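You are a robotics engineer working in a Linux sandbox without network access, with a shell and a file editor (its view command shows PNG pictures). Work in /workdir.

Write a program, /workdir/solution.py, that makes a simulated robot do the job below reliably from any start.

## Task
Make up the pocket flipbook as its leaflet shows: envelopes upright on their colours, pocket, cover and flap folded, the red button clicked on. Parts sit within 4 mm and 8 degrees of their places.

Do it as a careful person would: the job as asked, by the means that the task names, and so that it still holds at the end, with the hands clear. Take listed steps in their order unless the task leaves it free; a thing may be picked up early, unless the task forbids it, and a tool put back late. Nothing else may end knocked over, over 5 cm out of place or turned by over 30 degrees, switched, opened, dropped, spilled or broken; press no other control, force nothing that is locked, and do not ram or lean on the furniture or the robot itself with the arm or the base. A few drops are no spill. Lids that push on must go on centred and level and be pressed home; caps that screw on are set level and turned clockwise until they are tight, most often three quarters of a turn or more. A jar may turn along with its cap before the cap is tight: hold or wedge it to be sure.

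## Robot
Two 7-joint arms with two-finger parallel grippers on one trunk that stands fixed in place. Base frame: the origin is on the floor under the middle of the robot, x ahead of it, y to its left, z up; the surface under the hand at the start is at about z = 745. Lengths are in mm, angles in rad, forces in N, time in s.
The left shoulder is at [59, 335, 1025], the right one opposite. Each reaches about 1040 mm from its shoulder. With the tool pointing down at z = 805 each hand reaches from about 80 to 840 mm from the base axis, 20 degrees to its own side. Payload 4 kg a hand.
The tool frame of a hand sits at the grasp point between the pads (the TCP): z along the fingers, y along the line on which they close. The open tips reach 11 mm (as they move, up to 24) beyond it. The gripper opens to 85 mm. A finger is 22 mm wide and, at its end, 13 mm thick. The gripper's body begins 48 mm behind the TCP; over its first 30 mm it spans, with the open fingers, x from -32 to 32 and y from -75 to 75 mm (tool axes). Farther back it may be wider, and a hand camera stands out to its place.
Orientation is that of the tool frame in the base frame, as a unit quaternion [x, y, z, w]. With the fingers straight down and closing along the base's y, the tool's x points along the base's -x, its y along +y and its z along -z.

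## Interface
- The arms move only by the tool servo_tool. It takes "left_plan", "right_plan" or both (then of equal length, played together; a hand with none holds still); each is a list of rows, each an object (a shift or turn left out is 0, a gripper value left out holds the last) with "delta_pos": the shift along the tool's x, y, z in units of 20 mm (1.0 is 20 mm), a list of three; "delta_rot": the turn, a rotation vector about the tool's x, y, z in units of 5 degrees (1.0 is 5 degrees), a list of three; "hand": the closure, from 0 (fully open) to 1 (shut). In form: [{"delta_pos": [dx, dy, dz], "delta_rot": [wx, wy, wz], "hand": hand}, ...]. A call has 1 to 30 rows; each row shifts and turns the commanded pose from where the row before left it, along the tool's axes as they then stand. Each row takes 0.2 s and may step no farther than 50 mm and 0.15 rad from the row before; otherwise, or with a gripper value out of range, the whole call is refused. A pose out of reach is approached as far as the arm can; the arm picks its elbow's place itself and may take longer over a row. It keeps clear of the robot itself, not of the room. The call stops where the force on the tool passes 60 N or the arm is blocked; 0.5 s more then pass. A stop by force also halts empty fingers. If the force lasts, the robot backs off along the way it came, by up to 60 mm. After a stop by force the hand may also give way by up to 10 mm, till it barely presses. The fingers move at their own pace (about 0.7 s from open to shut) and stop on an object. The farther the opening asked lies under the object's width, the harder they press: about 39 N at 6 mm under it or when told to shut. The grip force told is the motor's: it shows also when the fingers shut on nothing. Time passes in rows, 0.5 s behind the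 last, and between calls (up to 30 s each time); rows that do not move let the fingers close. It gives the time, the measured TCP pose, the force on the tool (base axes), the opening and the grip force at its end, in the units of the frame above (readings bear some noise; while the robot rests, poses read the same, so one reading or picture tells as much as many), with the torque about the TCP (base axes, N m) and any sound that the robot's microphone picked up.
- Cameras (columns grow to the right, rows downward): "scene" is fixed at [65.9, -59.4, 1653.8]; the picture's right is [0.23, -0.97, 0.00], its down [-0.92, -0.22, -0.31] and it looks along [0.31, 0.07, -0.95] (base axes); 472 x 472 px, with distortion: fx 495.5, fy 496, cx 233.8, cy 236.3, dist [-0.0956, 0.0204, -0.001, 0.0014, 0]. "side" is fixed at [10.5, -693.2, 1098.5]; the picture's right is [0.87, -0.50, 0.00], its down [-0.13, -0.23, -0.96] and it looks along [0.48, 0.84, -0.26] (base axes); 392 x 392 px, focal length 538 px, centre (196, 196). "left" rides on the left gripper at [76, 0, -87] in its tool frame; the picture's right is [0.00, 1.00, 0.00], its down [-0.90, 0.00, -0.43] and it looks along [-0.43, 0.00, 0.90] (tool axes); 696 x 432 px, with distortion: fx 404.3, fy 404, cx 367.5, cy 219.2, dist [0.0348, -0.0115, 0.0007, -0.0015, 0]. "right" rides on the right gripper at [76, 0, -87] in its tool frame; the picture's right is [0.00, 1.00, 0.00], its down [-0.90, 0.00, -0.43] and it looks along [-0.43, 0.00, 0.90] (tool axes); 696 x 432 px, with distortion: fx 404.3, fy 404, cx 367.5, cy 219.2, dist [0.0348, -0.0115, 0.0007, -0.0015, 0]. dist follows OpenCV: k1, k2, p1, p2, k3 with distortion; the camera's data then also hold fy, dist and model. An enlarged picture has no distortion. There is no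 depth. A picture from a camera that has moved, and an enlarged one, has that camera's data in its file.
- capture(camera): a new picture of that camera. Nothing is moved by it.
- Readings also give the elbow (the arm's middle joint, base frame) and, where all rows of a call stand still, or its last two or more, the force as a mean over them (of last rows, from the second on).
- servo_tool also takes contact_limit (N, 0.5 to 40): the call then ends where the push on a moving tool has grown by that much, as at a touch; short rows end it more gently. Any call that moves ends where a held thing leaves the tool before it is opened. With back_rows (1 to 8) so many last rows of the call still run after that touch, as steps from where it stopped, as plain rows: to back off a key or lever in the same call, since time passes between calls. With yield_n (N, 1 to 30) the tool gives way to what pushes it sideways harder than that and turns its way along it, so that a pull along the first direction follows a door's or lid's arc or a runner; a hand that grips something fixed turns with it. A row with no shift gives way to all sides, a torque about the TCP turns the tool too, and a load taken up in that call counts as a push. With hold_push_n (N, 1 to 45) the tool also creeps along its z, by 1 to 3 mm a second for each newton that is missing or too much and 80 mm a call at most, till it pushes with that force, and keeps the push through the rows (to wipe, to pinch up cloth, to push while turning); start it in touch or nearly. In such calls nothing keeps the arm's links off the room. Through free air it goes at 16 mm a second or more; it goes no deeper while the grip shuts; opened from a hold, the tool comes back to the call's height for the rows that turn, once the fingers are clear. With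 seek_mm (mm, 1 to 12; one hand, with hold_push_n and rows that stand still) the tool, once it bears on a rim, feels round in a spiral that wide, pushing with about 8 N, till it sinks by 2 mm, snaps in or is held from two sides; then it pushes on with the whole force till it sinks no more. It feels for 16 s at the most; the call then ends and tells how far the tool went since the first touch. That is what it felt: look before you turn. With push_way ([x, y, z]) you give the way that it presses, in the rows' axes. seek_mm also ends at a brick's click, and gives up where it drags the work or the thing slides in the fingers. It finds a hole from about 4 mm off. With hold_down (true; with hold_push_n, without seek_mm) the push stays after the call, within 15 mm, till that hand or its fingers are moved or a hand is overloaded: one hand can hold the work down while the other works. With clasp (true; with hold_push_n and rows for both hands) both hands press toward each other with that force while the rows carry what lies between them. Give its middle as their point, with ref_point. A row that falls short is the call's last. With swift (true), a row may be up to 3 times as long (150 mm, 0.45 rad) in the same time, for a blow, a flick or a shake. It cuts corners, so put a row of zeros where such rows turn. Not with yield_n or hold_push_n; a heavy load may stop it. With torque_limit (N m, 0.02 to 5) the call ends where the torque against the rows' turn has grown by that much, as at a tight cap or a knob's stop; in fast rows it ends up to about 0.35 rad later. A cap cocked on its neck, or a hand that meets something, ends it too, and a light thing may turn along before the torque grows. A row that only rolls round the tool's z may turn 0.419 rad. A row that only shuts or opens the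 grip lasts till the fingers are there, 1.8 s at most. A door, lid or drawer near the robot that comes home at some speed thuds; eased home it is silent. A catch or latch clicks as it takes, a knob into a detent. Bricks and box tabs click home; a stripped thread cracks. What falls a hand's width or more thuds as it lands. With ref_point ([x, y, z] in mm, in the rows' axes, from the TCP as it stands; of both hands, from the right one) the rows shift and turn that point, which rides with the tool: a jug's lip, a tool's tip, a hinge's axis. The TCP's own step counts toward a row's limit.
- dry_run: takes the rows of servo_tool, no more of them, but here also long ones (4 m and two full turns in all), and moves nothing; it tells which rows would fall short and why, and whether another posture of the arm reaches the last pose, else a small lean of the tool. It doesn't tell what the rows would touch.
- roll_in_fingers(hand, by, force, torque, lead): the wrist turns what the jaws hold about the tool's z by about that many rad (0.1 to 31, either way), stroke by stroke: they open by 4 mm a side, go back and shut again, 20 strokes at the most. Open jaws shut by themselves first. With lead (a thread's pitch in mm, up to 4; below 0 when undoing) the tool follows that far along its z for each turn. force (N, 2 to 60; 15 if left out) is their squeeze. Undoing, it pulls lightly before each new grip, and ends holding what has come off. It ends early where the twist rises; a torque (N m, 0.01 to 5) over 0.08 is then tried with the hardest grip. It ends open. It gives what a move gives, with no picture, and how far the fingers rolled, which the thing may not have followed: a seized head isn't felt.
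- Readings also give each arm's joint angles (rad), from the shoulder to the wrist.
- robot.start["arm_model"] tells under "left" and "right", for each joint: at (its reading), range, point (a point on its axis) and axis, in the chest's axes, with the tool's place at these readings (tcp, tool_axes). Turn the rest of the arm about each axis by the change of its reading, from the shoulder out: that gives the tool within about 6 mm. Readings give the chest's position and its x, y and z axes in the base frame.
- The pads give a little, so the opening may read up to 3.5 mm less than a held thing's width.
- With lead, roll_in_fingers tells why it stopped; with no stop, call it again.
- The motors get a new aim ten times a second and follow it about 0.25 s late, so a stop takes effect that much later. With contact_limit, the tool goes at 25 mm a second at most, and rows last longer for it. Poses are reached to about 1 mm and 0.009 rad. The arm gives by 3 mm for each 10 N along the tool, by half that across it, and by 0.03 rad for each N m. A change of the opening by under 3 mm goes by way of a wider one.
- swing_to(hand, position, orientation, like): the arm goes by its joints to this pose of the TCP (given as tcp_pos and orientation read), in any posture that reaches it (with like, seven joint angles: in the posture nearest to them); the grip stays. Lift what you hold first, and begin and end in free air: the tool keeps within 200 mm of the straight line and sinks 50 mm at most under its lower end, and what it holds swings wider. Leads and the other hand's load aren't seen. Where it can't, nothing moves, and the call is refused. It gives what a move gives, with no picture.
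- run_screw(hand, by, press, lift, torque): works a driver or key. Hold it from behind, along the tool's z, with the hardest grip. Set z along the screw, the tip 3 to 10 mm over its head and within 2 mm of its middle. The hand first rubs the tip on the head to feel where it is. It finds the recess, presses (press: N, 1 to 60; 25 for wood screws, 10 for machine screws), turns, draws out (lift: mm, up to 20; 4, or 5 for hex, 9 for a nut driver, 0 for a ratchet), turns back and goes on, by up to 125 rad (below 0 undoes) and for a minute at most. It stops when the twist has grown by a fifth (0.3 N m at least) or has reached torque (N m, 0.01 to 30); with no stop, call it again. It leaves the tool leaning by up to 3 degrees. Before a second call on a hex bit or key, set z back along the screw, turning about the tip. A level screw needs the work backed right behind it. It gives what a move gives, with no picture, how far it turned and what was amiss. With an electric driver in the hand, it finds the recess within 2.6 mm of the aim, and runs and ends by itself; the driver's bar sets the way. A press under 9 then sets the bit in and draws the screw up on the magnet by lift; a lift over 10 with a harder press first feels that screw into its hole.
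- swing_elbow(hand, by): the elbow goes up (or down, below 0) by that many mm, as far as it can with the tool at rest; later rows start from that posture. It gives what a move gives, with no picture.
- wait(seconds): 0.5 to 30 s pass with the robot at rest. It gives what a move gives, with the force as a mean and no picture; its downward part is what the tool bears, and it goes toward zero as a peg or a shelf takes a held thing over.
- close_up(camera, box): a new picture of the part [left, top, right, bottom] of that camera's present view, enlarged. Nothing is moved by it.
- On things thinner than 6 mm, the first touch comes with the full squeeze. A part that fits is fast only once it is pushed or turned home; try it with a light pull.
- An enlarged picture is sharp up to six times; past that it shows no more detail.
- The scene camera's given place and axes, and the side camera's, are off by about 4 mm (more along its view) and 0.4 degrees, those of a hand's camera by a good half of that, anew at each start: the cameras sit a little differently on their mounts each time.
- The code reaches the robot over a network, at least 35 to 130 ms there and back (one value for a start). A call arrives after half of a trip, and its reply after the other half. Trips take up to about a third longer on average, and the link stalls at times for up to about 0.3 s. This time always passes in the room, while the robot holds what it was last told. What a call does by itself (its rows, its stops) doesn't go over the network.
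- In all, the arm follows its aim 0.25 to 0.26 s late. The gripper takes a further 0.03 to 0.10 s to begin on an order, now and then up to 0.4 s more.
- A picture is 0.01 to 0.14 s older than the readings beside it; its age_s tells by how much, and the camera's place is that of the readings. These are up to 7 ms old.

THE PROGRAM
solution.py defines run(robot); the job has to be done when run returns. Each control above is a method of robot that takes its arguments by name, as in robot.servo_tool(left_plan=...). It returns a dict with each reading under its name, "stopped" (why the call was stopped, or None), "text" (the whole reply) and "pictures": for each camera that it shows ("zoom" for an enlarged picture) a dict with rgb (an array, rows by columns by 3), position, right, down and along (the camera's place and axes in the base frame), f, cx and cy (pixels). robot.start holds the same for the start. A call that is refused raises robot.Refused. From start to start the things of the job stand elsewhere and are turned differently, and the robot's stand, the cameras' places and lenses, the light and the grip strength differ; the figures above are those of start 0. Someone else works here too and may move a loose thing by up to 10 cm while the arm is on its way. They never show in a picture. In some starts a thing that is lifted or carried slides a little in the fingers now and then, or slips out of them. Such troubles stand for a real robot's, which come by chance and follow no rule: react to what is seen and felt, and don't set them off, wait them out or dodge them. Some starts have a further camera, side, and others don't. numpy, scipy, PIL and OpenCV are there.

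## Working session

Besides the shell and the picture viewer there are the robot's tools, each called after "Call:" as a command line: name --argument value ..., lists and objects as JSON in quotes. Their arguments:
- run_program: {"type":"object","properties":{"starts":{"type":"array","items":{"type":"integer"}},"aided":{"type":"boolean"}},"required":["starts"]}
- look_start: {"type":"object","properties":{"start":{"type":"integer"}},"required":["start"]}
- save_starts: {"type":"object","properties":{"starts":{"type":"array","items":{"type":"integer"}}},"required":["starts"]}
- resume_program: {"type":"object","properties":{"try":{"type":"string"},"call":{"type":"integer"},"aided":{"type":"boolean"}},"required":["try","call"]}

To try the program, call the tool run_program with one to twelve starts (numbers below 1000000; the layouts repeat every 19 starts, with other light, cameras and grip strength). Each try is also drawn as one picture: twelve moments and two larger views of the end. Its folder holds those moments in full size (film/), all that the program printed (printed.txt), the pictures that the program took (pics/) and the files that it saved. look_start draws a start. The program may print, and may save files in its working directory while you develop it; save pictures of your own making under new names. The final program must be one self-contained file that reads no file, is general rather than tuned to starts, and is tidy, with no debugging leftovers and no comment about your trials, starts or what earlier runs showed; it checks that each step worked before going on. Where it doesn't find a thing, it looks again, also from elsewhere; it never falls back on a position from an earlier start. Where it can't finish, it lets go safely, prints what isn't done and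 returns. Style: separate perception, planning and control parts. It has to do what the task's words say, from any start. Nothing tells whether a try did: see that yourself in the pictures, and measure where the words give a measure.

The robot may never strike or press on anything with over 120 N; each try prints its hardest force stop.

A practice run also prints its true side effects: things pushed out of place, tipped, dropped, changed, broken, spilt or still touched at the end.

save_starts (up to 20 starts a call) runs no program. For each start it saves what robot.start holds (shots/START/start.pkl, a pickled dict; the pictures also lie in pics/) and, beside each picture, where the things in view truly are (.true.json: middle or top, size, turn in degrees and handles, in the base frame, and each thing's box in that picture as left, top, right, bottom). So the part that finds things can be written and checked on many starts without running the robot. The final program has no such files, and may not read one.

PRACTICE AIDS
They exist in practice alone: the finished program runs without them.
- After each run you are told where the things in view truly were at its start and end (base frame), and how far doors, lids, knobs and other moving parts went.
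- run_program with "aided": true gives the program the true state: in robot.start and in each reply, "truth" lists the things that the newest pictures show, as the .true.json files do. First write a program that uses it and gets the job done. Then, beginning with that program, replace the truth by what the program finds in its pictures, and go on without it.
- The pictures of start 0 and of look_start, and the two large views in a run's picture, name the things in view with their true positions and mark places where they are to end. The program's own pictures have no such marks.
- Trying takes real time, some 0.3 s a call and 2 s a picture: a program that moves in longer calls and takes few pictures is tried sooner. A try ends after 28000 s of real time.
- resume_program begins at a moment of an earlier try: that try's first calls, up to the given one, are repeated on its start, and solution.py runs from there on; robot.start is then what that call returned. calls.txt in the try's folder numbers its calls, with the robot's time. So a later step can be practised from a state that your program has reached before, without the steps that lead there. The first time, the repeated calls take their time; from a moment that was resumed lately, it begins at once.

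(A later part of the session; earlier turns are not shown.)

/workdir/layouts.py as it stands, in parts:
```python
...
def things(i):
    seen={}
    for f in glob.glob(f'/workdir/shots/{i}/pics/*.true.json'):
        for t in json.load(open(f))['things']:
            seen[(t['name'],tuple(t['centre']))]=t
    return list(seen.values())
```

```bash
cd /workdir && ls && cat lib0.py lib1.py
```

```text
coll.py
d1.py
exp.py
kin.py
layouts.py
lib0.py
lib1.py
mk.sh
mont.py
pics
rectify.py
runs
shots
solution.py
start0
t1.py
view
import numpy as np, json
from scipy.spatial.transform import Rotation as Rot
from PIL import Image
import pickle
def Rz(a): return Rot.from_euler('z',a,degrees=True).as_matrix()
def Rx(a): return Rot.from_euler('x',a,degrees=True).as_matrix()
def Ry(a): return Rot.from_euler('y',a,degrees=True).as_matrix()
DOWN=np.diag([-1.,1,-1])
class Bot:
    def __init__(s,robot):
        s.r=robot; s.last=dict(robot.start); s.n=0
    def cam(s,c):
        if c not in s.r.start['pictures']: s.r.start['pictures'][c]=s.r.capture(camera=c)['pictures'][c]
        return s.r.start['pictures'][c]
    def upd(s,o):
        s.last.update({k:v for k,v in o.items()}); return o
    def pose(s,h):
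        return np.array(s.last[h+'_tcp_pos']),Rot.from_quat(s.last[h+'_orientation']).as_matrix()
    def rows(s,p,R,way,step,rstep,hand=None):
        rows=[]
        for q,Q in way:
            q=np.array(q,float)
            rv=Rot.from_matrix(R.T@Q).as_rotvec()
            n=max(1,int(np.ceil(max(np.linalg.norm(q-p)/step,np.linalg.norm(rv)/rstep))))
            d=(q-p)/n
            for i in range(n):
                row={'delta_pos':list(R.T@d/20),'delta_rot':list(np.degrees(rv/n)/5)}
                if hand is not None: row['hand']=hand
                rows.append(row)
                R=R@Rot.from_rotvec(rv/n).as_matrix()
            p=q
        return rows
    def go(s,h,q,Q=None,step=40,rstep=0.13,hand=None,**kw):
        p,R=s.pose(h)
        if Q is None: Q=R
        return s.path(h,[(q,Q)],step,rstep,hand,**kw)
    def path(s,h,way,step=40,rstep=0.13,hand=None,**kw):
        p,R=s.pose(h)
        rows=s.rows(p,R,way,step,rstep,hand)
        while rows:
            o=s.upd(s.r.servo_tool(**{h+'_plan':rows[:30]},**kw)); rows=rows[30:]
            if o['stopped']: print('STOP',o['stopped']); break
        return o
    def grip(s,h,v,n=1):
        return s.upd(s.r.servo_tool(**{h+'_plan':[{'hand':v}]*n}))
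    def save(s,pic,name):
        Image.fromarray(pic['rgb']).save(name+'.png')
        pickle.dump({k:v for k,v in pic.items() if k!='rgb'},open(name+'.pkl','wb'))
    def shot(s,cam,name):
        o=s.r.capture(camera=cam); s.save(o['pictures'][cam],name); return o
    def zoom(s,cam,box,name):
        H,W=s.cam(cam)['rgb'].shape[:2]
        box=np.clip(box,0,[W,H,W,H])
        o=s.r.close_up(camera=cam,box=[int(b) for b in box]); s.save(o['pictures']['zoom'],name); return o
    def say(s,h,tag=''):
        L=s.last
        print(tag,'t',L['t'],h,L[h+'_tcp_pos'],'F',L[h+'_ft_force'],'w',L[h+'_gripper_width'],L[h+'_finger_force'])
def proj(pic,P):
    d=np.atleast_2d(P)-pic['position']
    x=d@pic['right']/(d@pic['along']);y=d@pic['down']/(d@pic['along'])
    if 'dist' in pic:
        k1,k2,p1,p2,k3=pic['dist'];r2=x*x+y*y;k=1+k1*r2+k2*r2**2+k3*r2**3
        x,y=x*k+2*p1*x*y+p2*(r2+2*x*x),y*k+p1*(r2+2*y*y)+2*p2*x*y
    return np.c_[pic['cx']+pic['f']*x,pic['cy']+pic.get('fy',pic['f'])*y]
Z=np.array([0,0,1.])
def reach(w): return np.interp(w,[0,20,43,60,73,85],[24,24,22.1,19,15.3,10.8])
def hv(w): return float(np.clip(1-w/85.5,0,1))
class Bot2(Bot):
    def __init__(s,robot):
        super().__init__(robot)
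        s.cmd={h:s.pose(h) for h in('left','right')}
    def sync(s,h): s.cmd[h]=s.pose(h)
    def path(s,h,way,step=40,rstep=0.13,hand=None,still=0,**kw):
        p,R=s.cmd[h]
        rows=s.rows(p,R,way,step,rstep,hand)+[{}]*still
        s.cmd[h]=(np.array(way[-1][0],float),way[-1][1])
        while rows:
            o=s.upd(s.r.servo_tool(**{h+'_plan':rows[:30]},**kw)); rows=rows[30:]
            extra=o['text'].split('chest axes')[1].split('\n')[1:]
            extra=[e for e in extra if 'changed by as much' not in e]
            if extra: print('  >>',extra)
            if o['stopped']:
                p,R=s.pose(h); F=np.array(o[h+'_ft_force'])
                s.cmd[h]=(p,R); break
        return o
    def go(s,h,q,Q=None,step=40,rstep=0.13,hand=None,**kw):
        if Q is None: Q=s.cmd[h][1]
        return s.path(h,[(q,Q)],step,rstep,hand,**kw)
    def by(s,h,d,**kw): return s.go(h,s.cmd[h][0]+np.array(d),**kw)
    def exact(s,h,q,Q,**kw):
        s.go(h,q,Q,still=3,**kw); s.sync(h); return s.go(h,q,Q,still=2)
    def truth(s,cams=('scene',)):
        T=[]
        for c in cams:
            T+=s.r.capture(camera=c)['truth']
        return T
    def angles(s,tag='',T=None):
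        T=T or s.truth(('side','scene'))
        d={t['name'].split()[-1]:t['now'] for t in T if 'now' in t}
        bk=[(t['centre'],t['yaw'],t['tilt']) for t in T if t['name']=='scored flipbook']
        print(tag,d,bk[:1])
class Book:
    def __init__(s,c,yaw):
        a=np.radians(yaw); s.yaw=yaw
        s.u=np.array([np.cos(a),np.sin(a),0]); s.v=np.array([-s.u[1],s.u[0],0]); s.o=np.array([c[0],c[1],745.])
        s.R=Rz(yaw)
    def P(s,u,v,z): return s.o+u*s.u+v*s.v+z*Z
    def loc(s,p): return np.round(s.R.T@(np.array(p)-s.o),1).tolist()
    def tool(s,turn=0,lean=0,lean_az=0):
        # turn 0: camera toward -v ; lean: wrist leans toward azimuth lean_az (book axes)
        ax=np.array([-np.sin(np.radians(lean_az)),np.cos(np.radians(lean_az)),0])
        return s.R@Rot.from_rotvec(ax*np.radians(lean)).as_matrix()@Rz(90+turn)@DOWN
def sidez(b,name,c,r=70,cam='side'):
    pic=b.cam(cam)
    u,v=proj(pic,c)[0]; r=r*pic['f']/np.linalg.norm(c-pic['position'])
    return b.zoom(cam,[u-r,v-r,u+r,v+r],name)
def cs(a): return np.cos(np.radians(a)),np.sin(np.radians(a))
def fork(R,w,toward):
    "offset (base axes) from the TCP to the inner tip corner of the finger on the `toward` side"
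    sg=np.sign(R[:,1]@toward)
    return R@np.array([0,sg*w/2,reach(w)])
def info(b,B,tag,pic=None,c=(0,-30,15),r=80):
    o=sidez(b,pic or 'tmp',B.P(*c),r); T=o['truth']+b.r.capture(camera='scene')['truth']
    d={t['name'].split()[-1]:t['now'] for t in T if 'now' in t}
    bk=[(B.loc(t['centre']),t['yaw'],t['tilt']) for t in T if t['name']=='scored flipbook']
    print(tag,{k:d[k] for k in ('gusset','pocket','spine','cover','wing','flap') if k in d},bk[:1],'F',b.last['left_ft_force'],b.last['right_ft_force'])
def turn_to(b,h,yaw,hand=None):
    "roll the upright tool to an absolute yaw, going the way the wrist allows"
    p,R=b.cmd[h]; y0=np.degrees(np.arctan2(-R[1,0],-R[0,0]))
    lo=-315 if h=='right' else -45
    w=lambda y:(y-lo)%360+lo
    ys=np.linspace(w(y0),w(yaw),int(abs(w(yaw)-w(y0))/60)+2)
    return b.path(h,[(p,Rz(y)@DOWN) for y in ys[1:]],rstep=0.3,hand=hand)
def edge(R,w=0):
    "offset from the TCP to the middle of the shut fingertips' lowest edge"
    c=[R@np.array([x,y,24]) for x in(-8,8) for y in (-6,6)]
    c.sort(key=lambda q:q[2]); 
    return R@np.array([0,0,24]) if c[3][2]-c[0][2]<0.5 else (c[0]+c[1])/2
def hold(b,B,h,u,v,z,R,f=2.5):
    off=edge(R)
    b.go(h,B.P(u,v,z+50)-off,R,hand=1,still=1)
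    b.go(h,B.P(u,v,z+6)-off,R,step=15)
    b.go(h,B.P(u,v,z-6)-off,R,step=2,contact_limit=2); print('hold',B.loc(b.pose(h)[0]+off))
    b.by(h,[0,0,-f],step=1,still=2); b.say(h)
def lowpt(R,w):
    c=[R@np.array([x,sg*y,reach(w)]) for x in(-8,8) for y in (w/2,w/2+6.35) for sg in(1,-1)]
    z=min(q[2] for q in c); return np.mean([q for q in c if q[2]<z+0.3],0)
def hold2(b,B,h,u,v,z,R,w=0,f=4):
    off=lowpt(R,w)
    b.go(h,B.P(u,v,z+50)-off,R,hand=hv(w),still=1)
    b.go(h,B.P(u,v,z+7)-off,R,step=15)
    b.go(h,B.P(u,v,z-6)-off,R,step=2,contact_limit=2); print('hold',B.loc(b.pose(h)[0]+off))
    b.by(h,[0,0,-f],step=1,still=2); b.say(h)
```

```bash
cd /workdir && cat coll.py kin.py mont.py rectify.py layouts.py exp.py; ls runs; nproc; free -g
```

```text
import numpy as np
from scipy.spatial import cKDTree
from lib0 import *
exec(open('/workdir/lib1.py').read())
from functools import lru_cache
def box(x,y,z,s=4):
    g=[np.linspace(a,b,max(2,int(abs(b-a)/s)+2)) for a,b in (x,y,z)]
    P=np.stack(np.meshgrid(*g,indexing='ij'),-1); m=np.ones(P.shape[:3],bool); m[1:-1,1:-1,1:-1]=False
    return P[m]
def cyl(r,z,s=7):
    a=np.linspace(0,2*np.pi,int(2*np.pi*r/s)); return np.array([[r*np.cos(t),r*np.sin(t),k] for t in a for k in np.linspace(*z,int(abs(z[1]-z[0])/s)+2)])
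@lru_cache(None)
def hand(w):
    r=reach(w); h=w/2; P=[]
    for sg in(1,-1):
        for x,y,z,s in [((-11,11),(h,h+6.4),(r-37.5,r),2),((-11,11),(h+6.4,h+13),(r-37.5,r-6.5),2),((-14.5,14.5),(h,h+15),(r-61,r-36),4),((-8,8),(h+15,h+30),(r-61,r-42),4),((-19,19),(0,h/2+17),(-70,r-58),5),((-14,14),(58,75),(-70,-33),4),((-14,14),(40,70),(-95,-70),5)]:
            P.append(box(x,y,z,s)*[1,sg,1])
    P+=[box((-19,19),(-42,42),(-100,-50),6),cyl(38,(-165,-98)),cyl(42,(-260,-165)),cyl(50,(-360,-260)),box((-55,-30),(-18,18),(-122,-80),6),box((65,100),(-16,16),(-118,-82),5),box((35,70),(-6,6),(-125,-103),6),box((35,80),(-50,50),(-163,-135),7)]
    return np.vstack(P)
class Bk(Book):
    def __init__(s): super().__init__([0,0],0); s.o=np.zeros(3)
B=Bk()
def cloud(p,R,w): return p+hand(int(w))@R.T
def gap(a,b):
    d,i=cKDTree(a).query(b,distance_upper_bound=80); k=d.argmin(); return round(float(min(d[k],80)),1),np.round(b[k]).tolist()
def leafgap(a,v0=70):
    "distance to a leaflet leaning back 33 deg whose foot is at v0"
    c,s=cs(33); m=a[:,2]<300
    return round(float(((v0-a[m,1])*c+a[m,2]*s).min()),1)
def lowest(a,far=40,p=None):
    m=np.linalg.norm(a-p,axis=1)>far; return round(float(a[m,2].min()),1)
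def tipped(P,R,w=0):
    H=hand(int(w)); H=H[H[:,2]>reach(w)-0.1]@R.T; lo=H[H[:,2]<H[:,2].min()+0.3].mean(0); return np.array(P)-lo
if __name__=='__main__':
    L=B.tool(90,35,180); l=cloud(tipped([-15,38,4],L),L,0)
    for tot in (100,110,120):
        R=B.tool(90,90-tot,-90); c,s=cs(tot); print(tot,gap(l,cloud(B.P(28,-60-20*c,5+20*s)-fork(R,0,-B.v),R,0)))
class Kin:
    def __init__(s,model,chest):
        s.at=np.array(model['at']); s.lim=np.array(model['range']); s.pt=np.array(model['point'])+chest
        s.ax=np.array(model['axis']); s.ax/=np.linalg.norm(s.ax,axis=1)[:,None]
        s.tcp=np.array(model['tcp'])+chest; s.R=Rot.from_matrix(np.array(model['tool_axes']).T).as_matrix()
    def fk(s,q):
        M=np.eye(3); t=np.zeros(3); pts=[]; axs=[]
        for a,p,T in zip(s.ax,s.pt,Rot.from_rotvec(s.ax*(q-s.at)[:,None]).as_matrix()):
            pts.append(M@p+t); axs.append(M@a)
            t=t+M@(p-T@p); M=M@T
        return M@s.tcp+t,M@s.R,np.array(pts),np.array(axs)
    def ik(s,p,R,q,elbow=None,n=60):
        q=np.array(q,float)
        for _ in range(n):
            p0,R0,pts,axs=s.fk(q)
            e=np.r_[(p-p0)/300,Rot.from_matrix(R@R0.T).as_rotvec()]
            J=np.vstack([np.cross(axs,p0-pts).T/300,axs.T])
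            if elbow is not None:
                Je=np.cross(axs,pts[3]-pts).T/300; Je[:,3:]=0
                n_=np.cross(pts[5]-pts[1],elbow); n_/=np.linalg.norm(n_)
                e=np.r_[e,-n_@(pts[3]-pts[1])/300]; J=np.vstack([J,n_@Je])
            if np.abs(e).max()<1e-3: return q
            d=J.T@np.linalg.solve(J@J.T+1e-3*np.eye(len(e)),e)
            q+=d*min(1,0.4/np.abs(d).max())
        return None
import sys
from PIL import Image, ImageDraw
def mont(files, out, cols, scale=1.0, labels=None, crop=None):
    ims=[Image.open(f).convert('RGB') if isinstance(f,str) else Image.fromarray(f) for f in files]
    if crop: ims=[i.crop(crop) for i in ims]
    ims=[i.resize((int(i.width*scale),int(i.height*scale)),Image.LANCZOS) for i in ims]
    w=max(i.width for i in ims);h=max(i.height for i in ims)
    rows=(len(ims)+cols-1)//cols
    M=Image.new('RGB',(w*cols,h*rows))
    for k,i in enumerate(ims):
        M.paste(i,((k%cols)*w,(k//cols)*h))
        ImageDraw.Draw(M).text(((k%cols)*w+3,(k//cols)*h+3),labels[k] if labels else (files[k].split('/')[-1] if isinstance(files[k],str) else str(k)),fill=(255,255,0),stroke_width=1,stroke_fill=(0,0,0))
    M.save(out)
if __name__=='__main__':
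    mont(sys.argv[4:],sys.argv[1],int(sys.argv[2]),float(sys.argv[3]))
import numpy as np, pickle, cv2
from PIL import Image
from lib0 import *
def load(n):
    p=pickle.load(open(n+'.pkl','rb')); p['rgb']=np.array(Image.open(n+'.png').convert('RGB')); return p
def rect(pic,O,ex,ey,xr,yr,s):
    xs=np.arange(xr[0],xr[1],1/s); ys=np.arange(yr[1],yr[0],-1/s)
    X,Y=np.meshgrid(xs,ys)
    P=O+X[...,None]*ex+Y[...,None]*ey
    uv=proj(pic,P.reshape(-1,3)).reshape(*X.shape,2).astype(np.float32)
    return cv2.remap(pic['rgb'],uv[...,0]-0.5,uv[...,1]-0.5,cv2.INTER_LINEAR)
def grid(im,xr,yr,s,g=10):
    im=im.copy()
    for x in np.arange(np.ceil(xr[0]/g)*g,xr[1],g):
        c=int((x-xr[0])*s); im[:,c]=im[:,c]*0.6+np.array([0,255,255])*0.4
        cv2.putText(im,str(int(x)),(c+1,10),0,0.33,(255,0,255),1)
    for y in np.arange(np.ceil(yr[0]/g)*g,yr[1],g):
        r=min(im.shape[0]-1,int((yr[1]-y)*s)); im[r]=im[r]*0.6+np.array([0,255,255])*0.4
        cv2.putText(im,str(int(y)),(1,r-1),0,0.33,(255,0,255),1)
    return im
import json,glob,numpy as np
def things(i):
    seen={}
    for f in glob.glob(f'/workdir/shots/{i}/pics/*.true.json'):
        for t in json.load(open(f))['things']:
            seen[(t['name'],tuple(t['centre']))]=t
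    return list(seen.values())
def run(robot):
    b=Bot2(robot)
    B=Book([325.5,0],-68.8)
    h='right'; w=46
    R=B.tool(90,25,-90)
    off=fork(R,w,-B.v)
    print(robot.start['text'])
    p,R0=b.pose(h)
    rows=b.rows(p,R0,[(B.P(28,-104,30)-off,R)],40,0.13)
    o=robot.dry_run(right_plan=rows); print(o)
    o=b.go(h,B.P(28,-104,30)-off,R); print(o['text'])
002_start0
003_start0
004_start0
005_start0
006_start0
007_start0
008_start0
009_start0
010_start0
011_start0
012_start0
013_start0
2
               total        used        free      shared  buff/cache   available
Mem:               3           0           3           0           0           3
Swap:              0           0           0
```

View /workdir/start0/pics/000_scene.png

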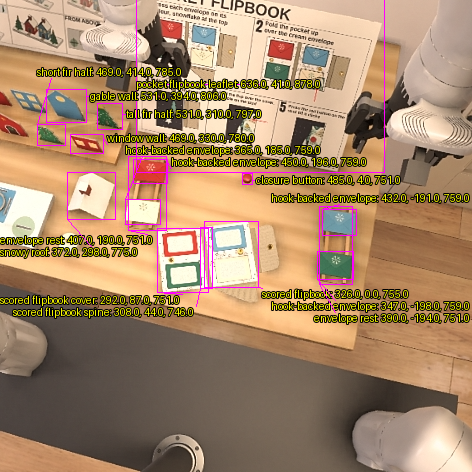

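View /workdir/start0/pics/000_side.png

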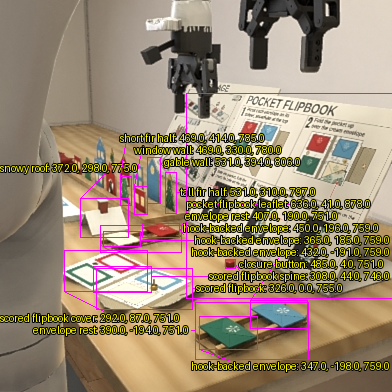

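```bash
cd /workdir && python3 -c "
from layouts import *
for t in things(12): print(t)
"; python3 mont.py view/a.png 5 0.8 $(for i in $(seq 0 18); do ls shots/$i/pics/*scene.png; done); ls shots/12/pics runs/006_start0 runs/006_start0/pics | head -80
```

```text
{'name': 'scored flipbook', 'centre': [481.0, -29.0, 755.0], 'size': [86.0, 120.0, 19.0], 'yaw': -109.0, 'tilt': 0, 'foot_top_z': [745.0, 764.0], 'box': [-2, -10, 134, 181]}
{'name': 'hook-backed envelope', 'centre': [483.0, 156.0, 759.0], 'size': [62.0, 44.0, 3.0], 'yaw': -87.0, 'tilt': 0, 'foot_top_z': [758.0, 761.0], 'box': [263, 66, 353, 133]}
{'name': 'hook-backed envelope', 'centre': [431.0, -257.0, 759.0], 'size': [62.0, 44.0, 3.0], 'yaw': -75.0, 'tilt': 0, 'foot_top_z': [758.0, 761.0]}
{'name': 'hook-backed envelope', 'centre': [514.0, -235.0, 759.0], 'size': [62.0, 44.0, 3.0], 'yaw': -75.0, 'tilt': 0, 'foot_top_z': [758.0, 761.0]}
{'name': 'hook-backed envelope', 'centre': [397.0, 151.0, 759.0], 'size': [62.0, 44.0, 3.0], 'yaw': -87.0, 'tilt': 0, 'foot_top_z': [758.0, 761.0], 'box': [250, -7, 345, 4]}
{'name': 'closure button', 'centre': [338.0, 53.0, 751.0], 'size': [18.0, 18.0, 12.0], 'yaw': -123.0, 'tilt': 0, 'foot_top_z': [745.0, 757.0]}
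{'name': 'snowy roof', 'centre': [472.0, 248.0, 775.0], 'size': [76.0, 76.0, 61.0], 'yaw': -90.0, 'tilt': 0, 'foot_top_z': [745.0, 806.0], 'box': [381, 27, 490, 146]}
{'name': 'window wall', 'centre': [569.0, 280.0, 780.0], 'size': [55.0, 3.0, 58.0], 'yaw': -90.0, 'tilt': 0, 'foot_top_z': [751.0, 809.0], 'box': [431, 204, 517, 236]}
{'name': 'tall fir half', 'centre': [631.0, 260.0, 797.0], 'size': [54.0, 3.0, 92.0], 'yaw': -90.0, 'tilt': 0, 'foot_top_z': [751.0, 843.0], 'box': [405, 267, 463, 334]}
{'name': 'envelope rest', 'centre': [440.0, 153.0, 751.0], 'size': [150.0, 52.0, 13.0], 'yaw': 3.0, 'tilt': 0, 'foot_top_z': [745.0, 758.0], 'box': [263, 0, 349, 143]}
{'name': 'gable wall', 'centre': [631.0, 344.0, 806.0], 'size': [62.0, 3.0, 110.0], 'yaw': -90.0, 'tilt': 0, 'foot_top_z': [751.0, 861.0], 'box': [493, 267, 605, 339]}
{'name': 'scored flipbook cover', 'centre': [511.0, 60.0, 751.0], 'handles': [[503.0, 98.0, 755.0]], 'moves': 'turns', 'axis': [0.95, -0.32, 0.0], 'pivot': [498.0, 21.0, 746.0], 'now': 6.9, 'shut_open': [90.0, 0.0], 'box': [129, 34, 258, 218]}
{'name': 'short fir half', 'centre': [569.0, 364.0, 785.0], 'size': [54.0, 3.0, 68.0], 'yaw': -90.0, 'tilt': 0, 'foot_top_z': [751.0, 820.0], 'box': [532, 204, 616, 243]}
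{'name': 'battery tea light', 'centre': [370.0, 255.0, 763.0], 'size': [38.0, 38.0, 36.0], 'yaw': -90.0, 'tilt': 0, 'foot_top_z': [745.0, 781.0]}
{'name': 'scored flipbook spine', 'centre': [496.0, 16.0, 746.0], 'moves': 'turns', 'axis': [0.95, -0.32, 0.0], 'pivot': [495.0, 12.0, 746.0], 'now': -0.0, 'shut_open': [90.0, 0.0], 'box': [118, 30, 147, 184]}
{'name': 'scored flipbook gusset', 'centre': [422.0, -9.0, 746.0], 'moves': 'turns', 'axis': [0.32, 0.95, 0.0], 'pivot': [424.0, -9.0, 746.0], 'now': -0.0, 'shut_open': [90.0, 0.0], 'box': [20, -10, 128, 28]}
runs/006_start0:
calls.txt
end.pkl
end.png
film
film.png
pics
printed.txt
solution.py

runs/006_start0/pics:
000_left.json
000_left.png
000_right.json
000_right.png
000_scene.json
000_scene.png
000_side.json
000_side.png
084_scene.json
084_scene.png
085_side.json
085_side.png
086_zoom.json
086_zoom.png

shots/12/pics:
000_left.json
000_left.png
000_left.true.json
000_right.json
000_right.png
000_right.true.json
000_scene.json
000_scene.png
000_scene.true.json
000_side.json
000_side.png
000_side.true.json
```

View /workdir/view/a.png

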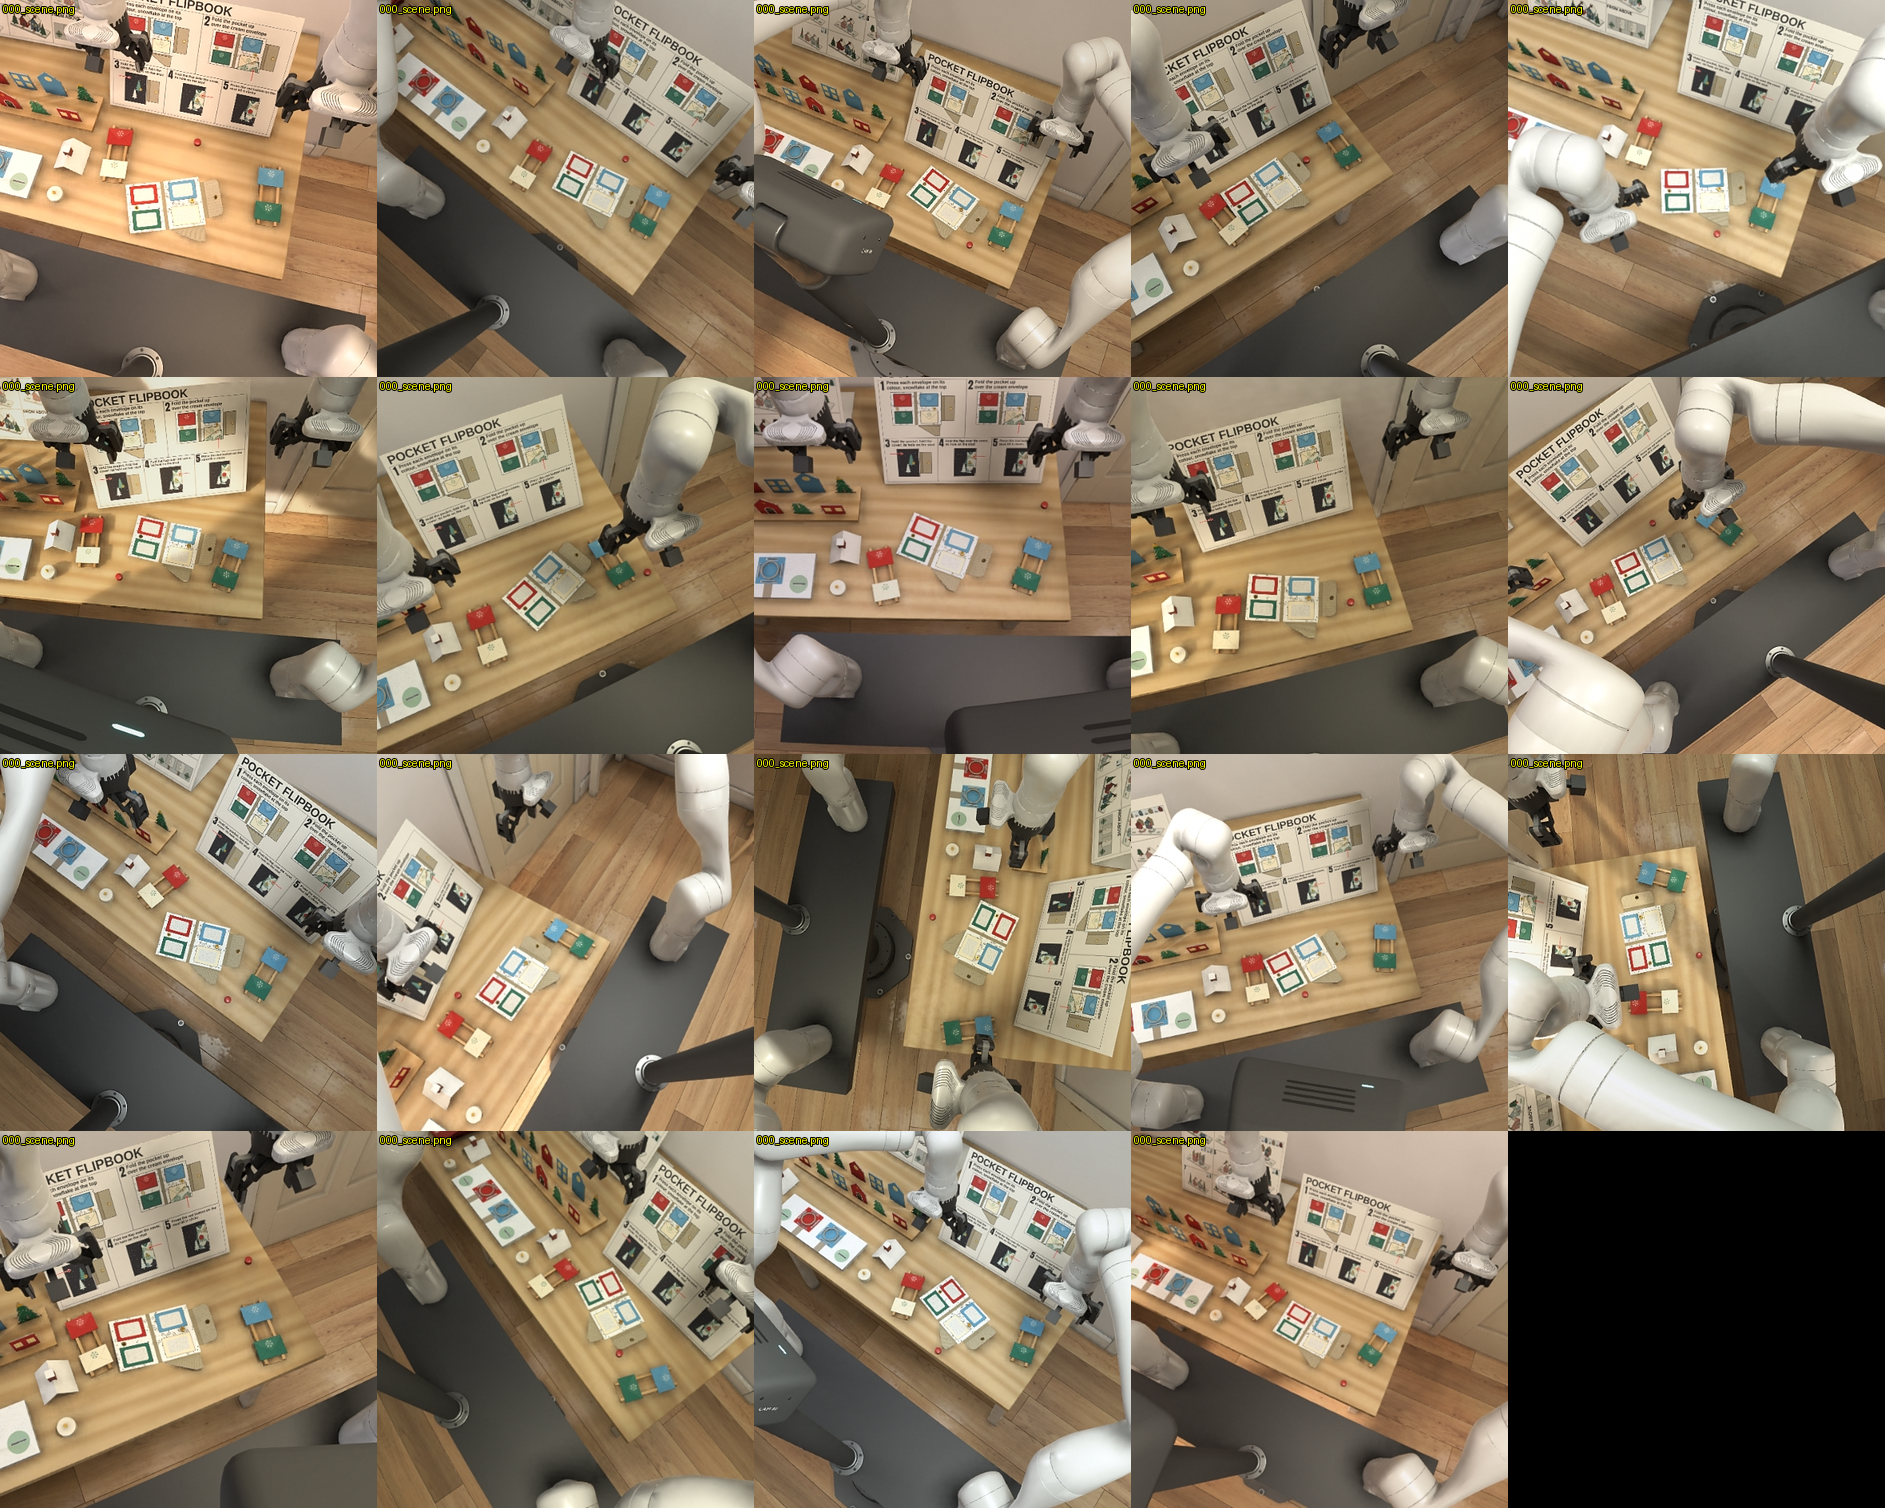

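```bash
cd /workdir && cat runs/006_start0/solution.py | sed -n '/^def run/,$p'; cat runs/006_start0/printed.txt | tail -40; python3 -c "
from layouts import *
for t in things(12):
    if 'flipbook' in t['name']: print(t)
"
```

```text
def run(robot):
    b=Bot2(robot)
    B=Book([326,0],-68.6)
    for name,h,c,yaw,(u,v) in [('blue','right',[432,-191],-85,(0,31)),('green','right',[347,-198],-85,(-93.5,-31)),('red','left',[450,196],-83,(-93.5,31)),('cream','left',[365,185],-83,(0,-31))]:
        R=Rz(yaw+90)@DOWN
        b.go(h,[*c,840],R,hand=hv(74))
        b.exact(h,[*c,756.8+reach(62)],R,step=20)
        b.grip(h,hv(58),3); b.say(h,name+' grip')
        b.by(h,[0,0,40],step=20)
        b.exact(h,B.P(u,v,45),B.tool())
        b.go(h,B.P(u,v,8+reach(62)),step=10)
        o=b.go(h,B.P(u,v,-3+reach(62)),step=2,contact_limit=2); b.say(h,'touch')
        b.grip(h,hv(69),2)
        b.by(h,[0,0,30],step=20)
        b.grip(h,1,2)
        b.go(h,B.P(u,v,12+24),step=10)
        o=b.go(h,B.P(u,v,24),step=2,contact_limit=3); b.say(h,'touch')
        o=b.by(h,[0,0,-4.5],step=1,still=4); b.say(h,'press')
        b.by(h,[0,0,50],step=20)
        b.go(h,[400,-250 if h=='right' else 250,950],DOWN) if name in('green','cream') else None
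    T=b.truth(('scene','side'))
    b.angles(name,T)
    print([(list(B.loc(t['centre'])),t['yaw'],t['tilt']) for t in T if 'hook' in t['name']][:4])
    sidez(b,'end',B.P(-30,0,0),130,'scene')
blue grip t 6.7 right [432.3, -190.6, 775.3] F [-0.6, 0.3, 0.5] w 62.0 18.8
touch t 13.6 right [354.4, 11.2, 765.0] F [0.6, -0.3, -0.2] w 62.0 19.7
touch t 20.1 right [355.2, 11.2, 773.0] F [0.5, 0.0, 1.0] w 0.2 28.8
press t 22.5 right [355.2, 11.3, 772.7] F [-1.8, -1.3, 9.7] w 0.2 29.3
green grip t 29.9 right [347.9, -197.8, 775.4] F [-0.5, 0.6, -1.0] w 61.7 21.5
touch t 37.6 right [262.5, 75.6, 765.1] F [0.0, 0.2, 0.8] w 61.7 22.2
touch t 44.0 right [263.1, 76.2, 772.9] F [0.0, 0.1, 0.6] w 0.1 28.9
press t 46.4 right [263.2, 76.1, 772.6] F [-0.5, -2.4, 8.1] w 0.1 29.3
red grip t 56.7 left [449.9, 196.3, 775.3] F [-0.4, 0.7, -0.3] w 61.8 21.7
touch t 63.7 left [321.0, 97.5, 765.0] F [0.6, 0.2, 0.4] w 61.8 22.5
touch t 70.1 left [320.1, 98.4, 773.0] F [0.3, -0.3, 0.8] w 0.1 29.1
press t 72.4 left [320.3, 98.3, 772.6] F [-1.3, 1.5, 9.5] w 0.1 29.1
cream grip t 79.3 left [365.7, 184.4, 775.0] F [-0.1, 0.1, 0.7] w 62.1 18.9
touch t 86.6 left [296.7, -10.8, 765.2] F [0.6, 0.5, -0.2] w 62.1 18.8
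touch t 93.2 left [296.3, -10.9, 772.9] F [-0.5, 0.1, 0.6] w 0.0 29.4
press t 95.6 left [296.5, -11.0, 772.5] F [-1.3, 1.9, 8.7] w 0.0 29.1
cream {'flap': 22.0, 'cover': 3.6} [([326.0, 0.0, 755.0], -69.0, 0)]
[([-92.1, 30.7, 5.0], -68.0, 3), ([-93.2, -32.2, 5.0], -69.0, 3), ([0.3, 31.0, 3.0], -69.0, 0), ([-0.7, -31.9, 3.0], -69.0, 0)]
{'name': 'scored flipbook', 'centre': [481.0, -29.0, 755.0], 'size': [86.0, 120.0, 19.0], 'yaw': -109.0, 'tilt': 0, 'foot_top_z': [745.0, 764.0], 'box': [-2, -10, 134, 181]}
{'name': 'scored flipbook cover', 'centre': [511.0, 60.0, 751.0], 'handles': [[503.0, 98.0, 755.0]], 'moves': 'turns', 'axis': [0.95, -0.32, 0.0], 'pivot': [498.0, 21.0, 746.0], 'now': 6.9, 'shut_open': [90.0, 0.0], 'box': [129, 34, 258, 218]}
{'name': 'scored flipbook spine', 'centre': [496.0, 16.0, 746.0], 'moves': 'turns', 'axis': [0.95, -0.32, 0.0], 'pivot': [495.0, 12.0, 746.0], 'now': -0.0, 'shut_open': [90.0, 0.0], 'box': [118, 30, 147, 184]}
{'name': 'scored flipbook gusset', 'centre': [422.0, -9.0, 746.0], 'moves': 'turns', 'axis': [0.32, 0.95, 0.0], 'pivot': [424.0, -9.0, 746.0], 'now': -0.0, 'shut_open': [90.0, 0.0], 'box': [20, -10, 128, 28]}
```

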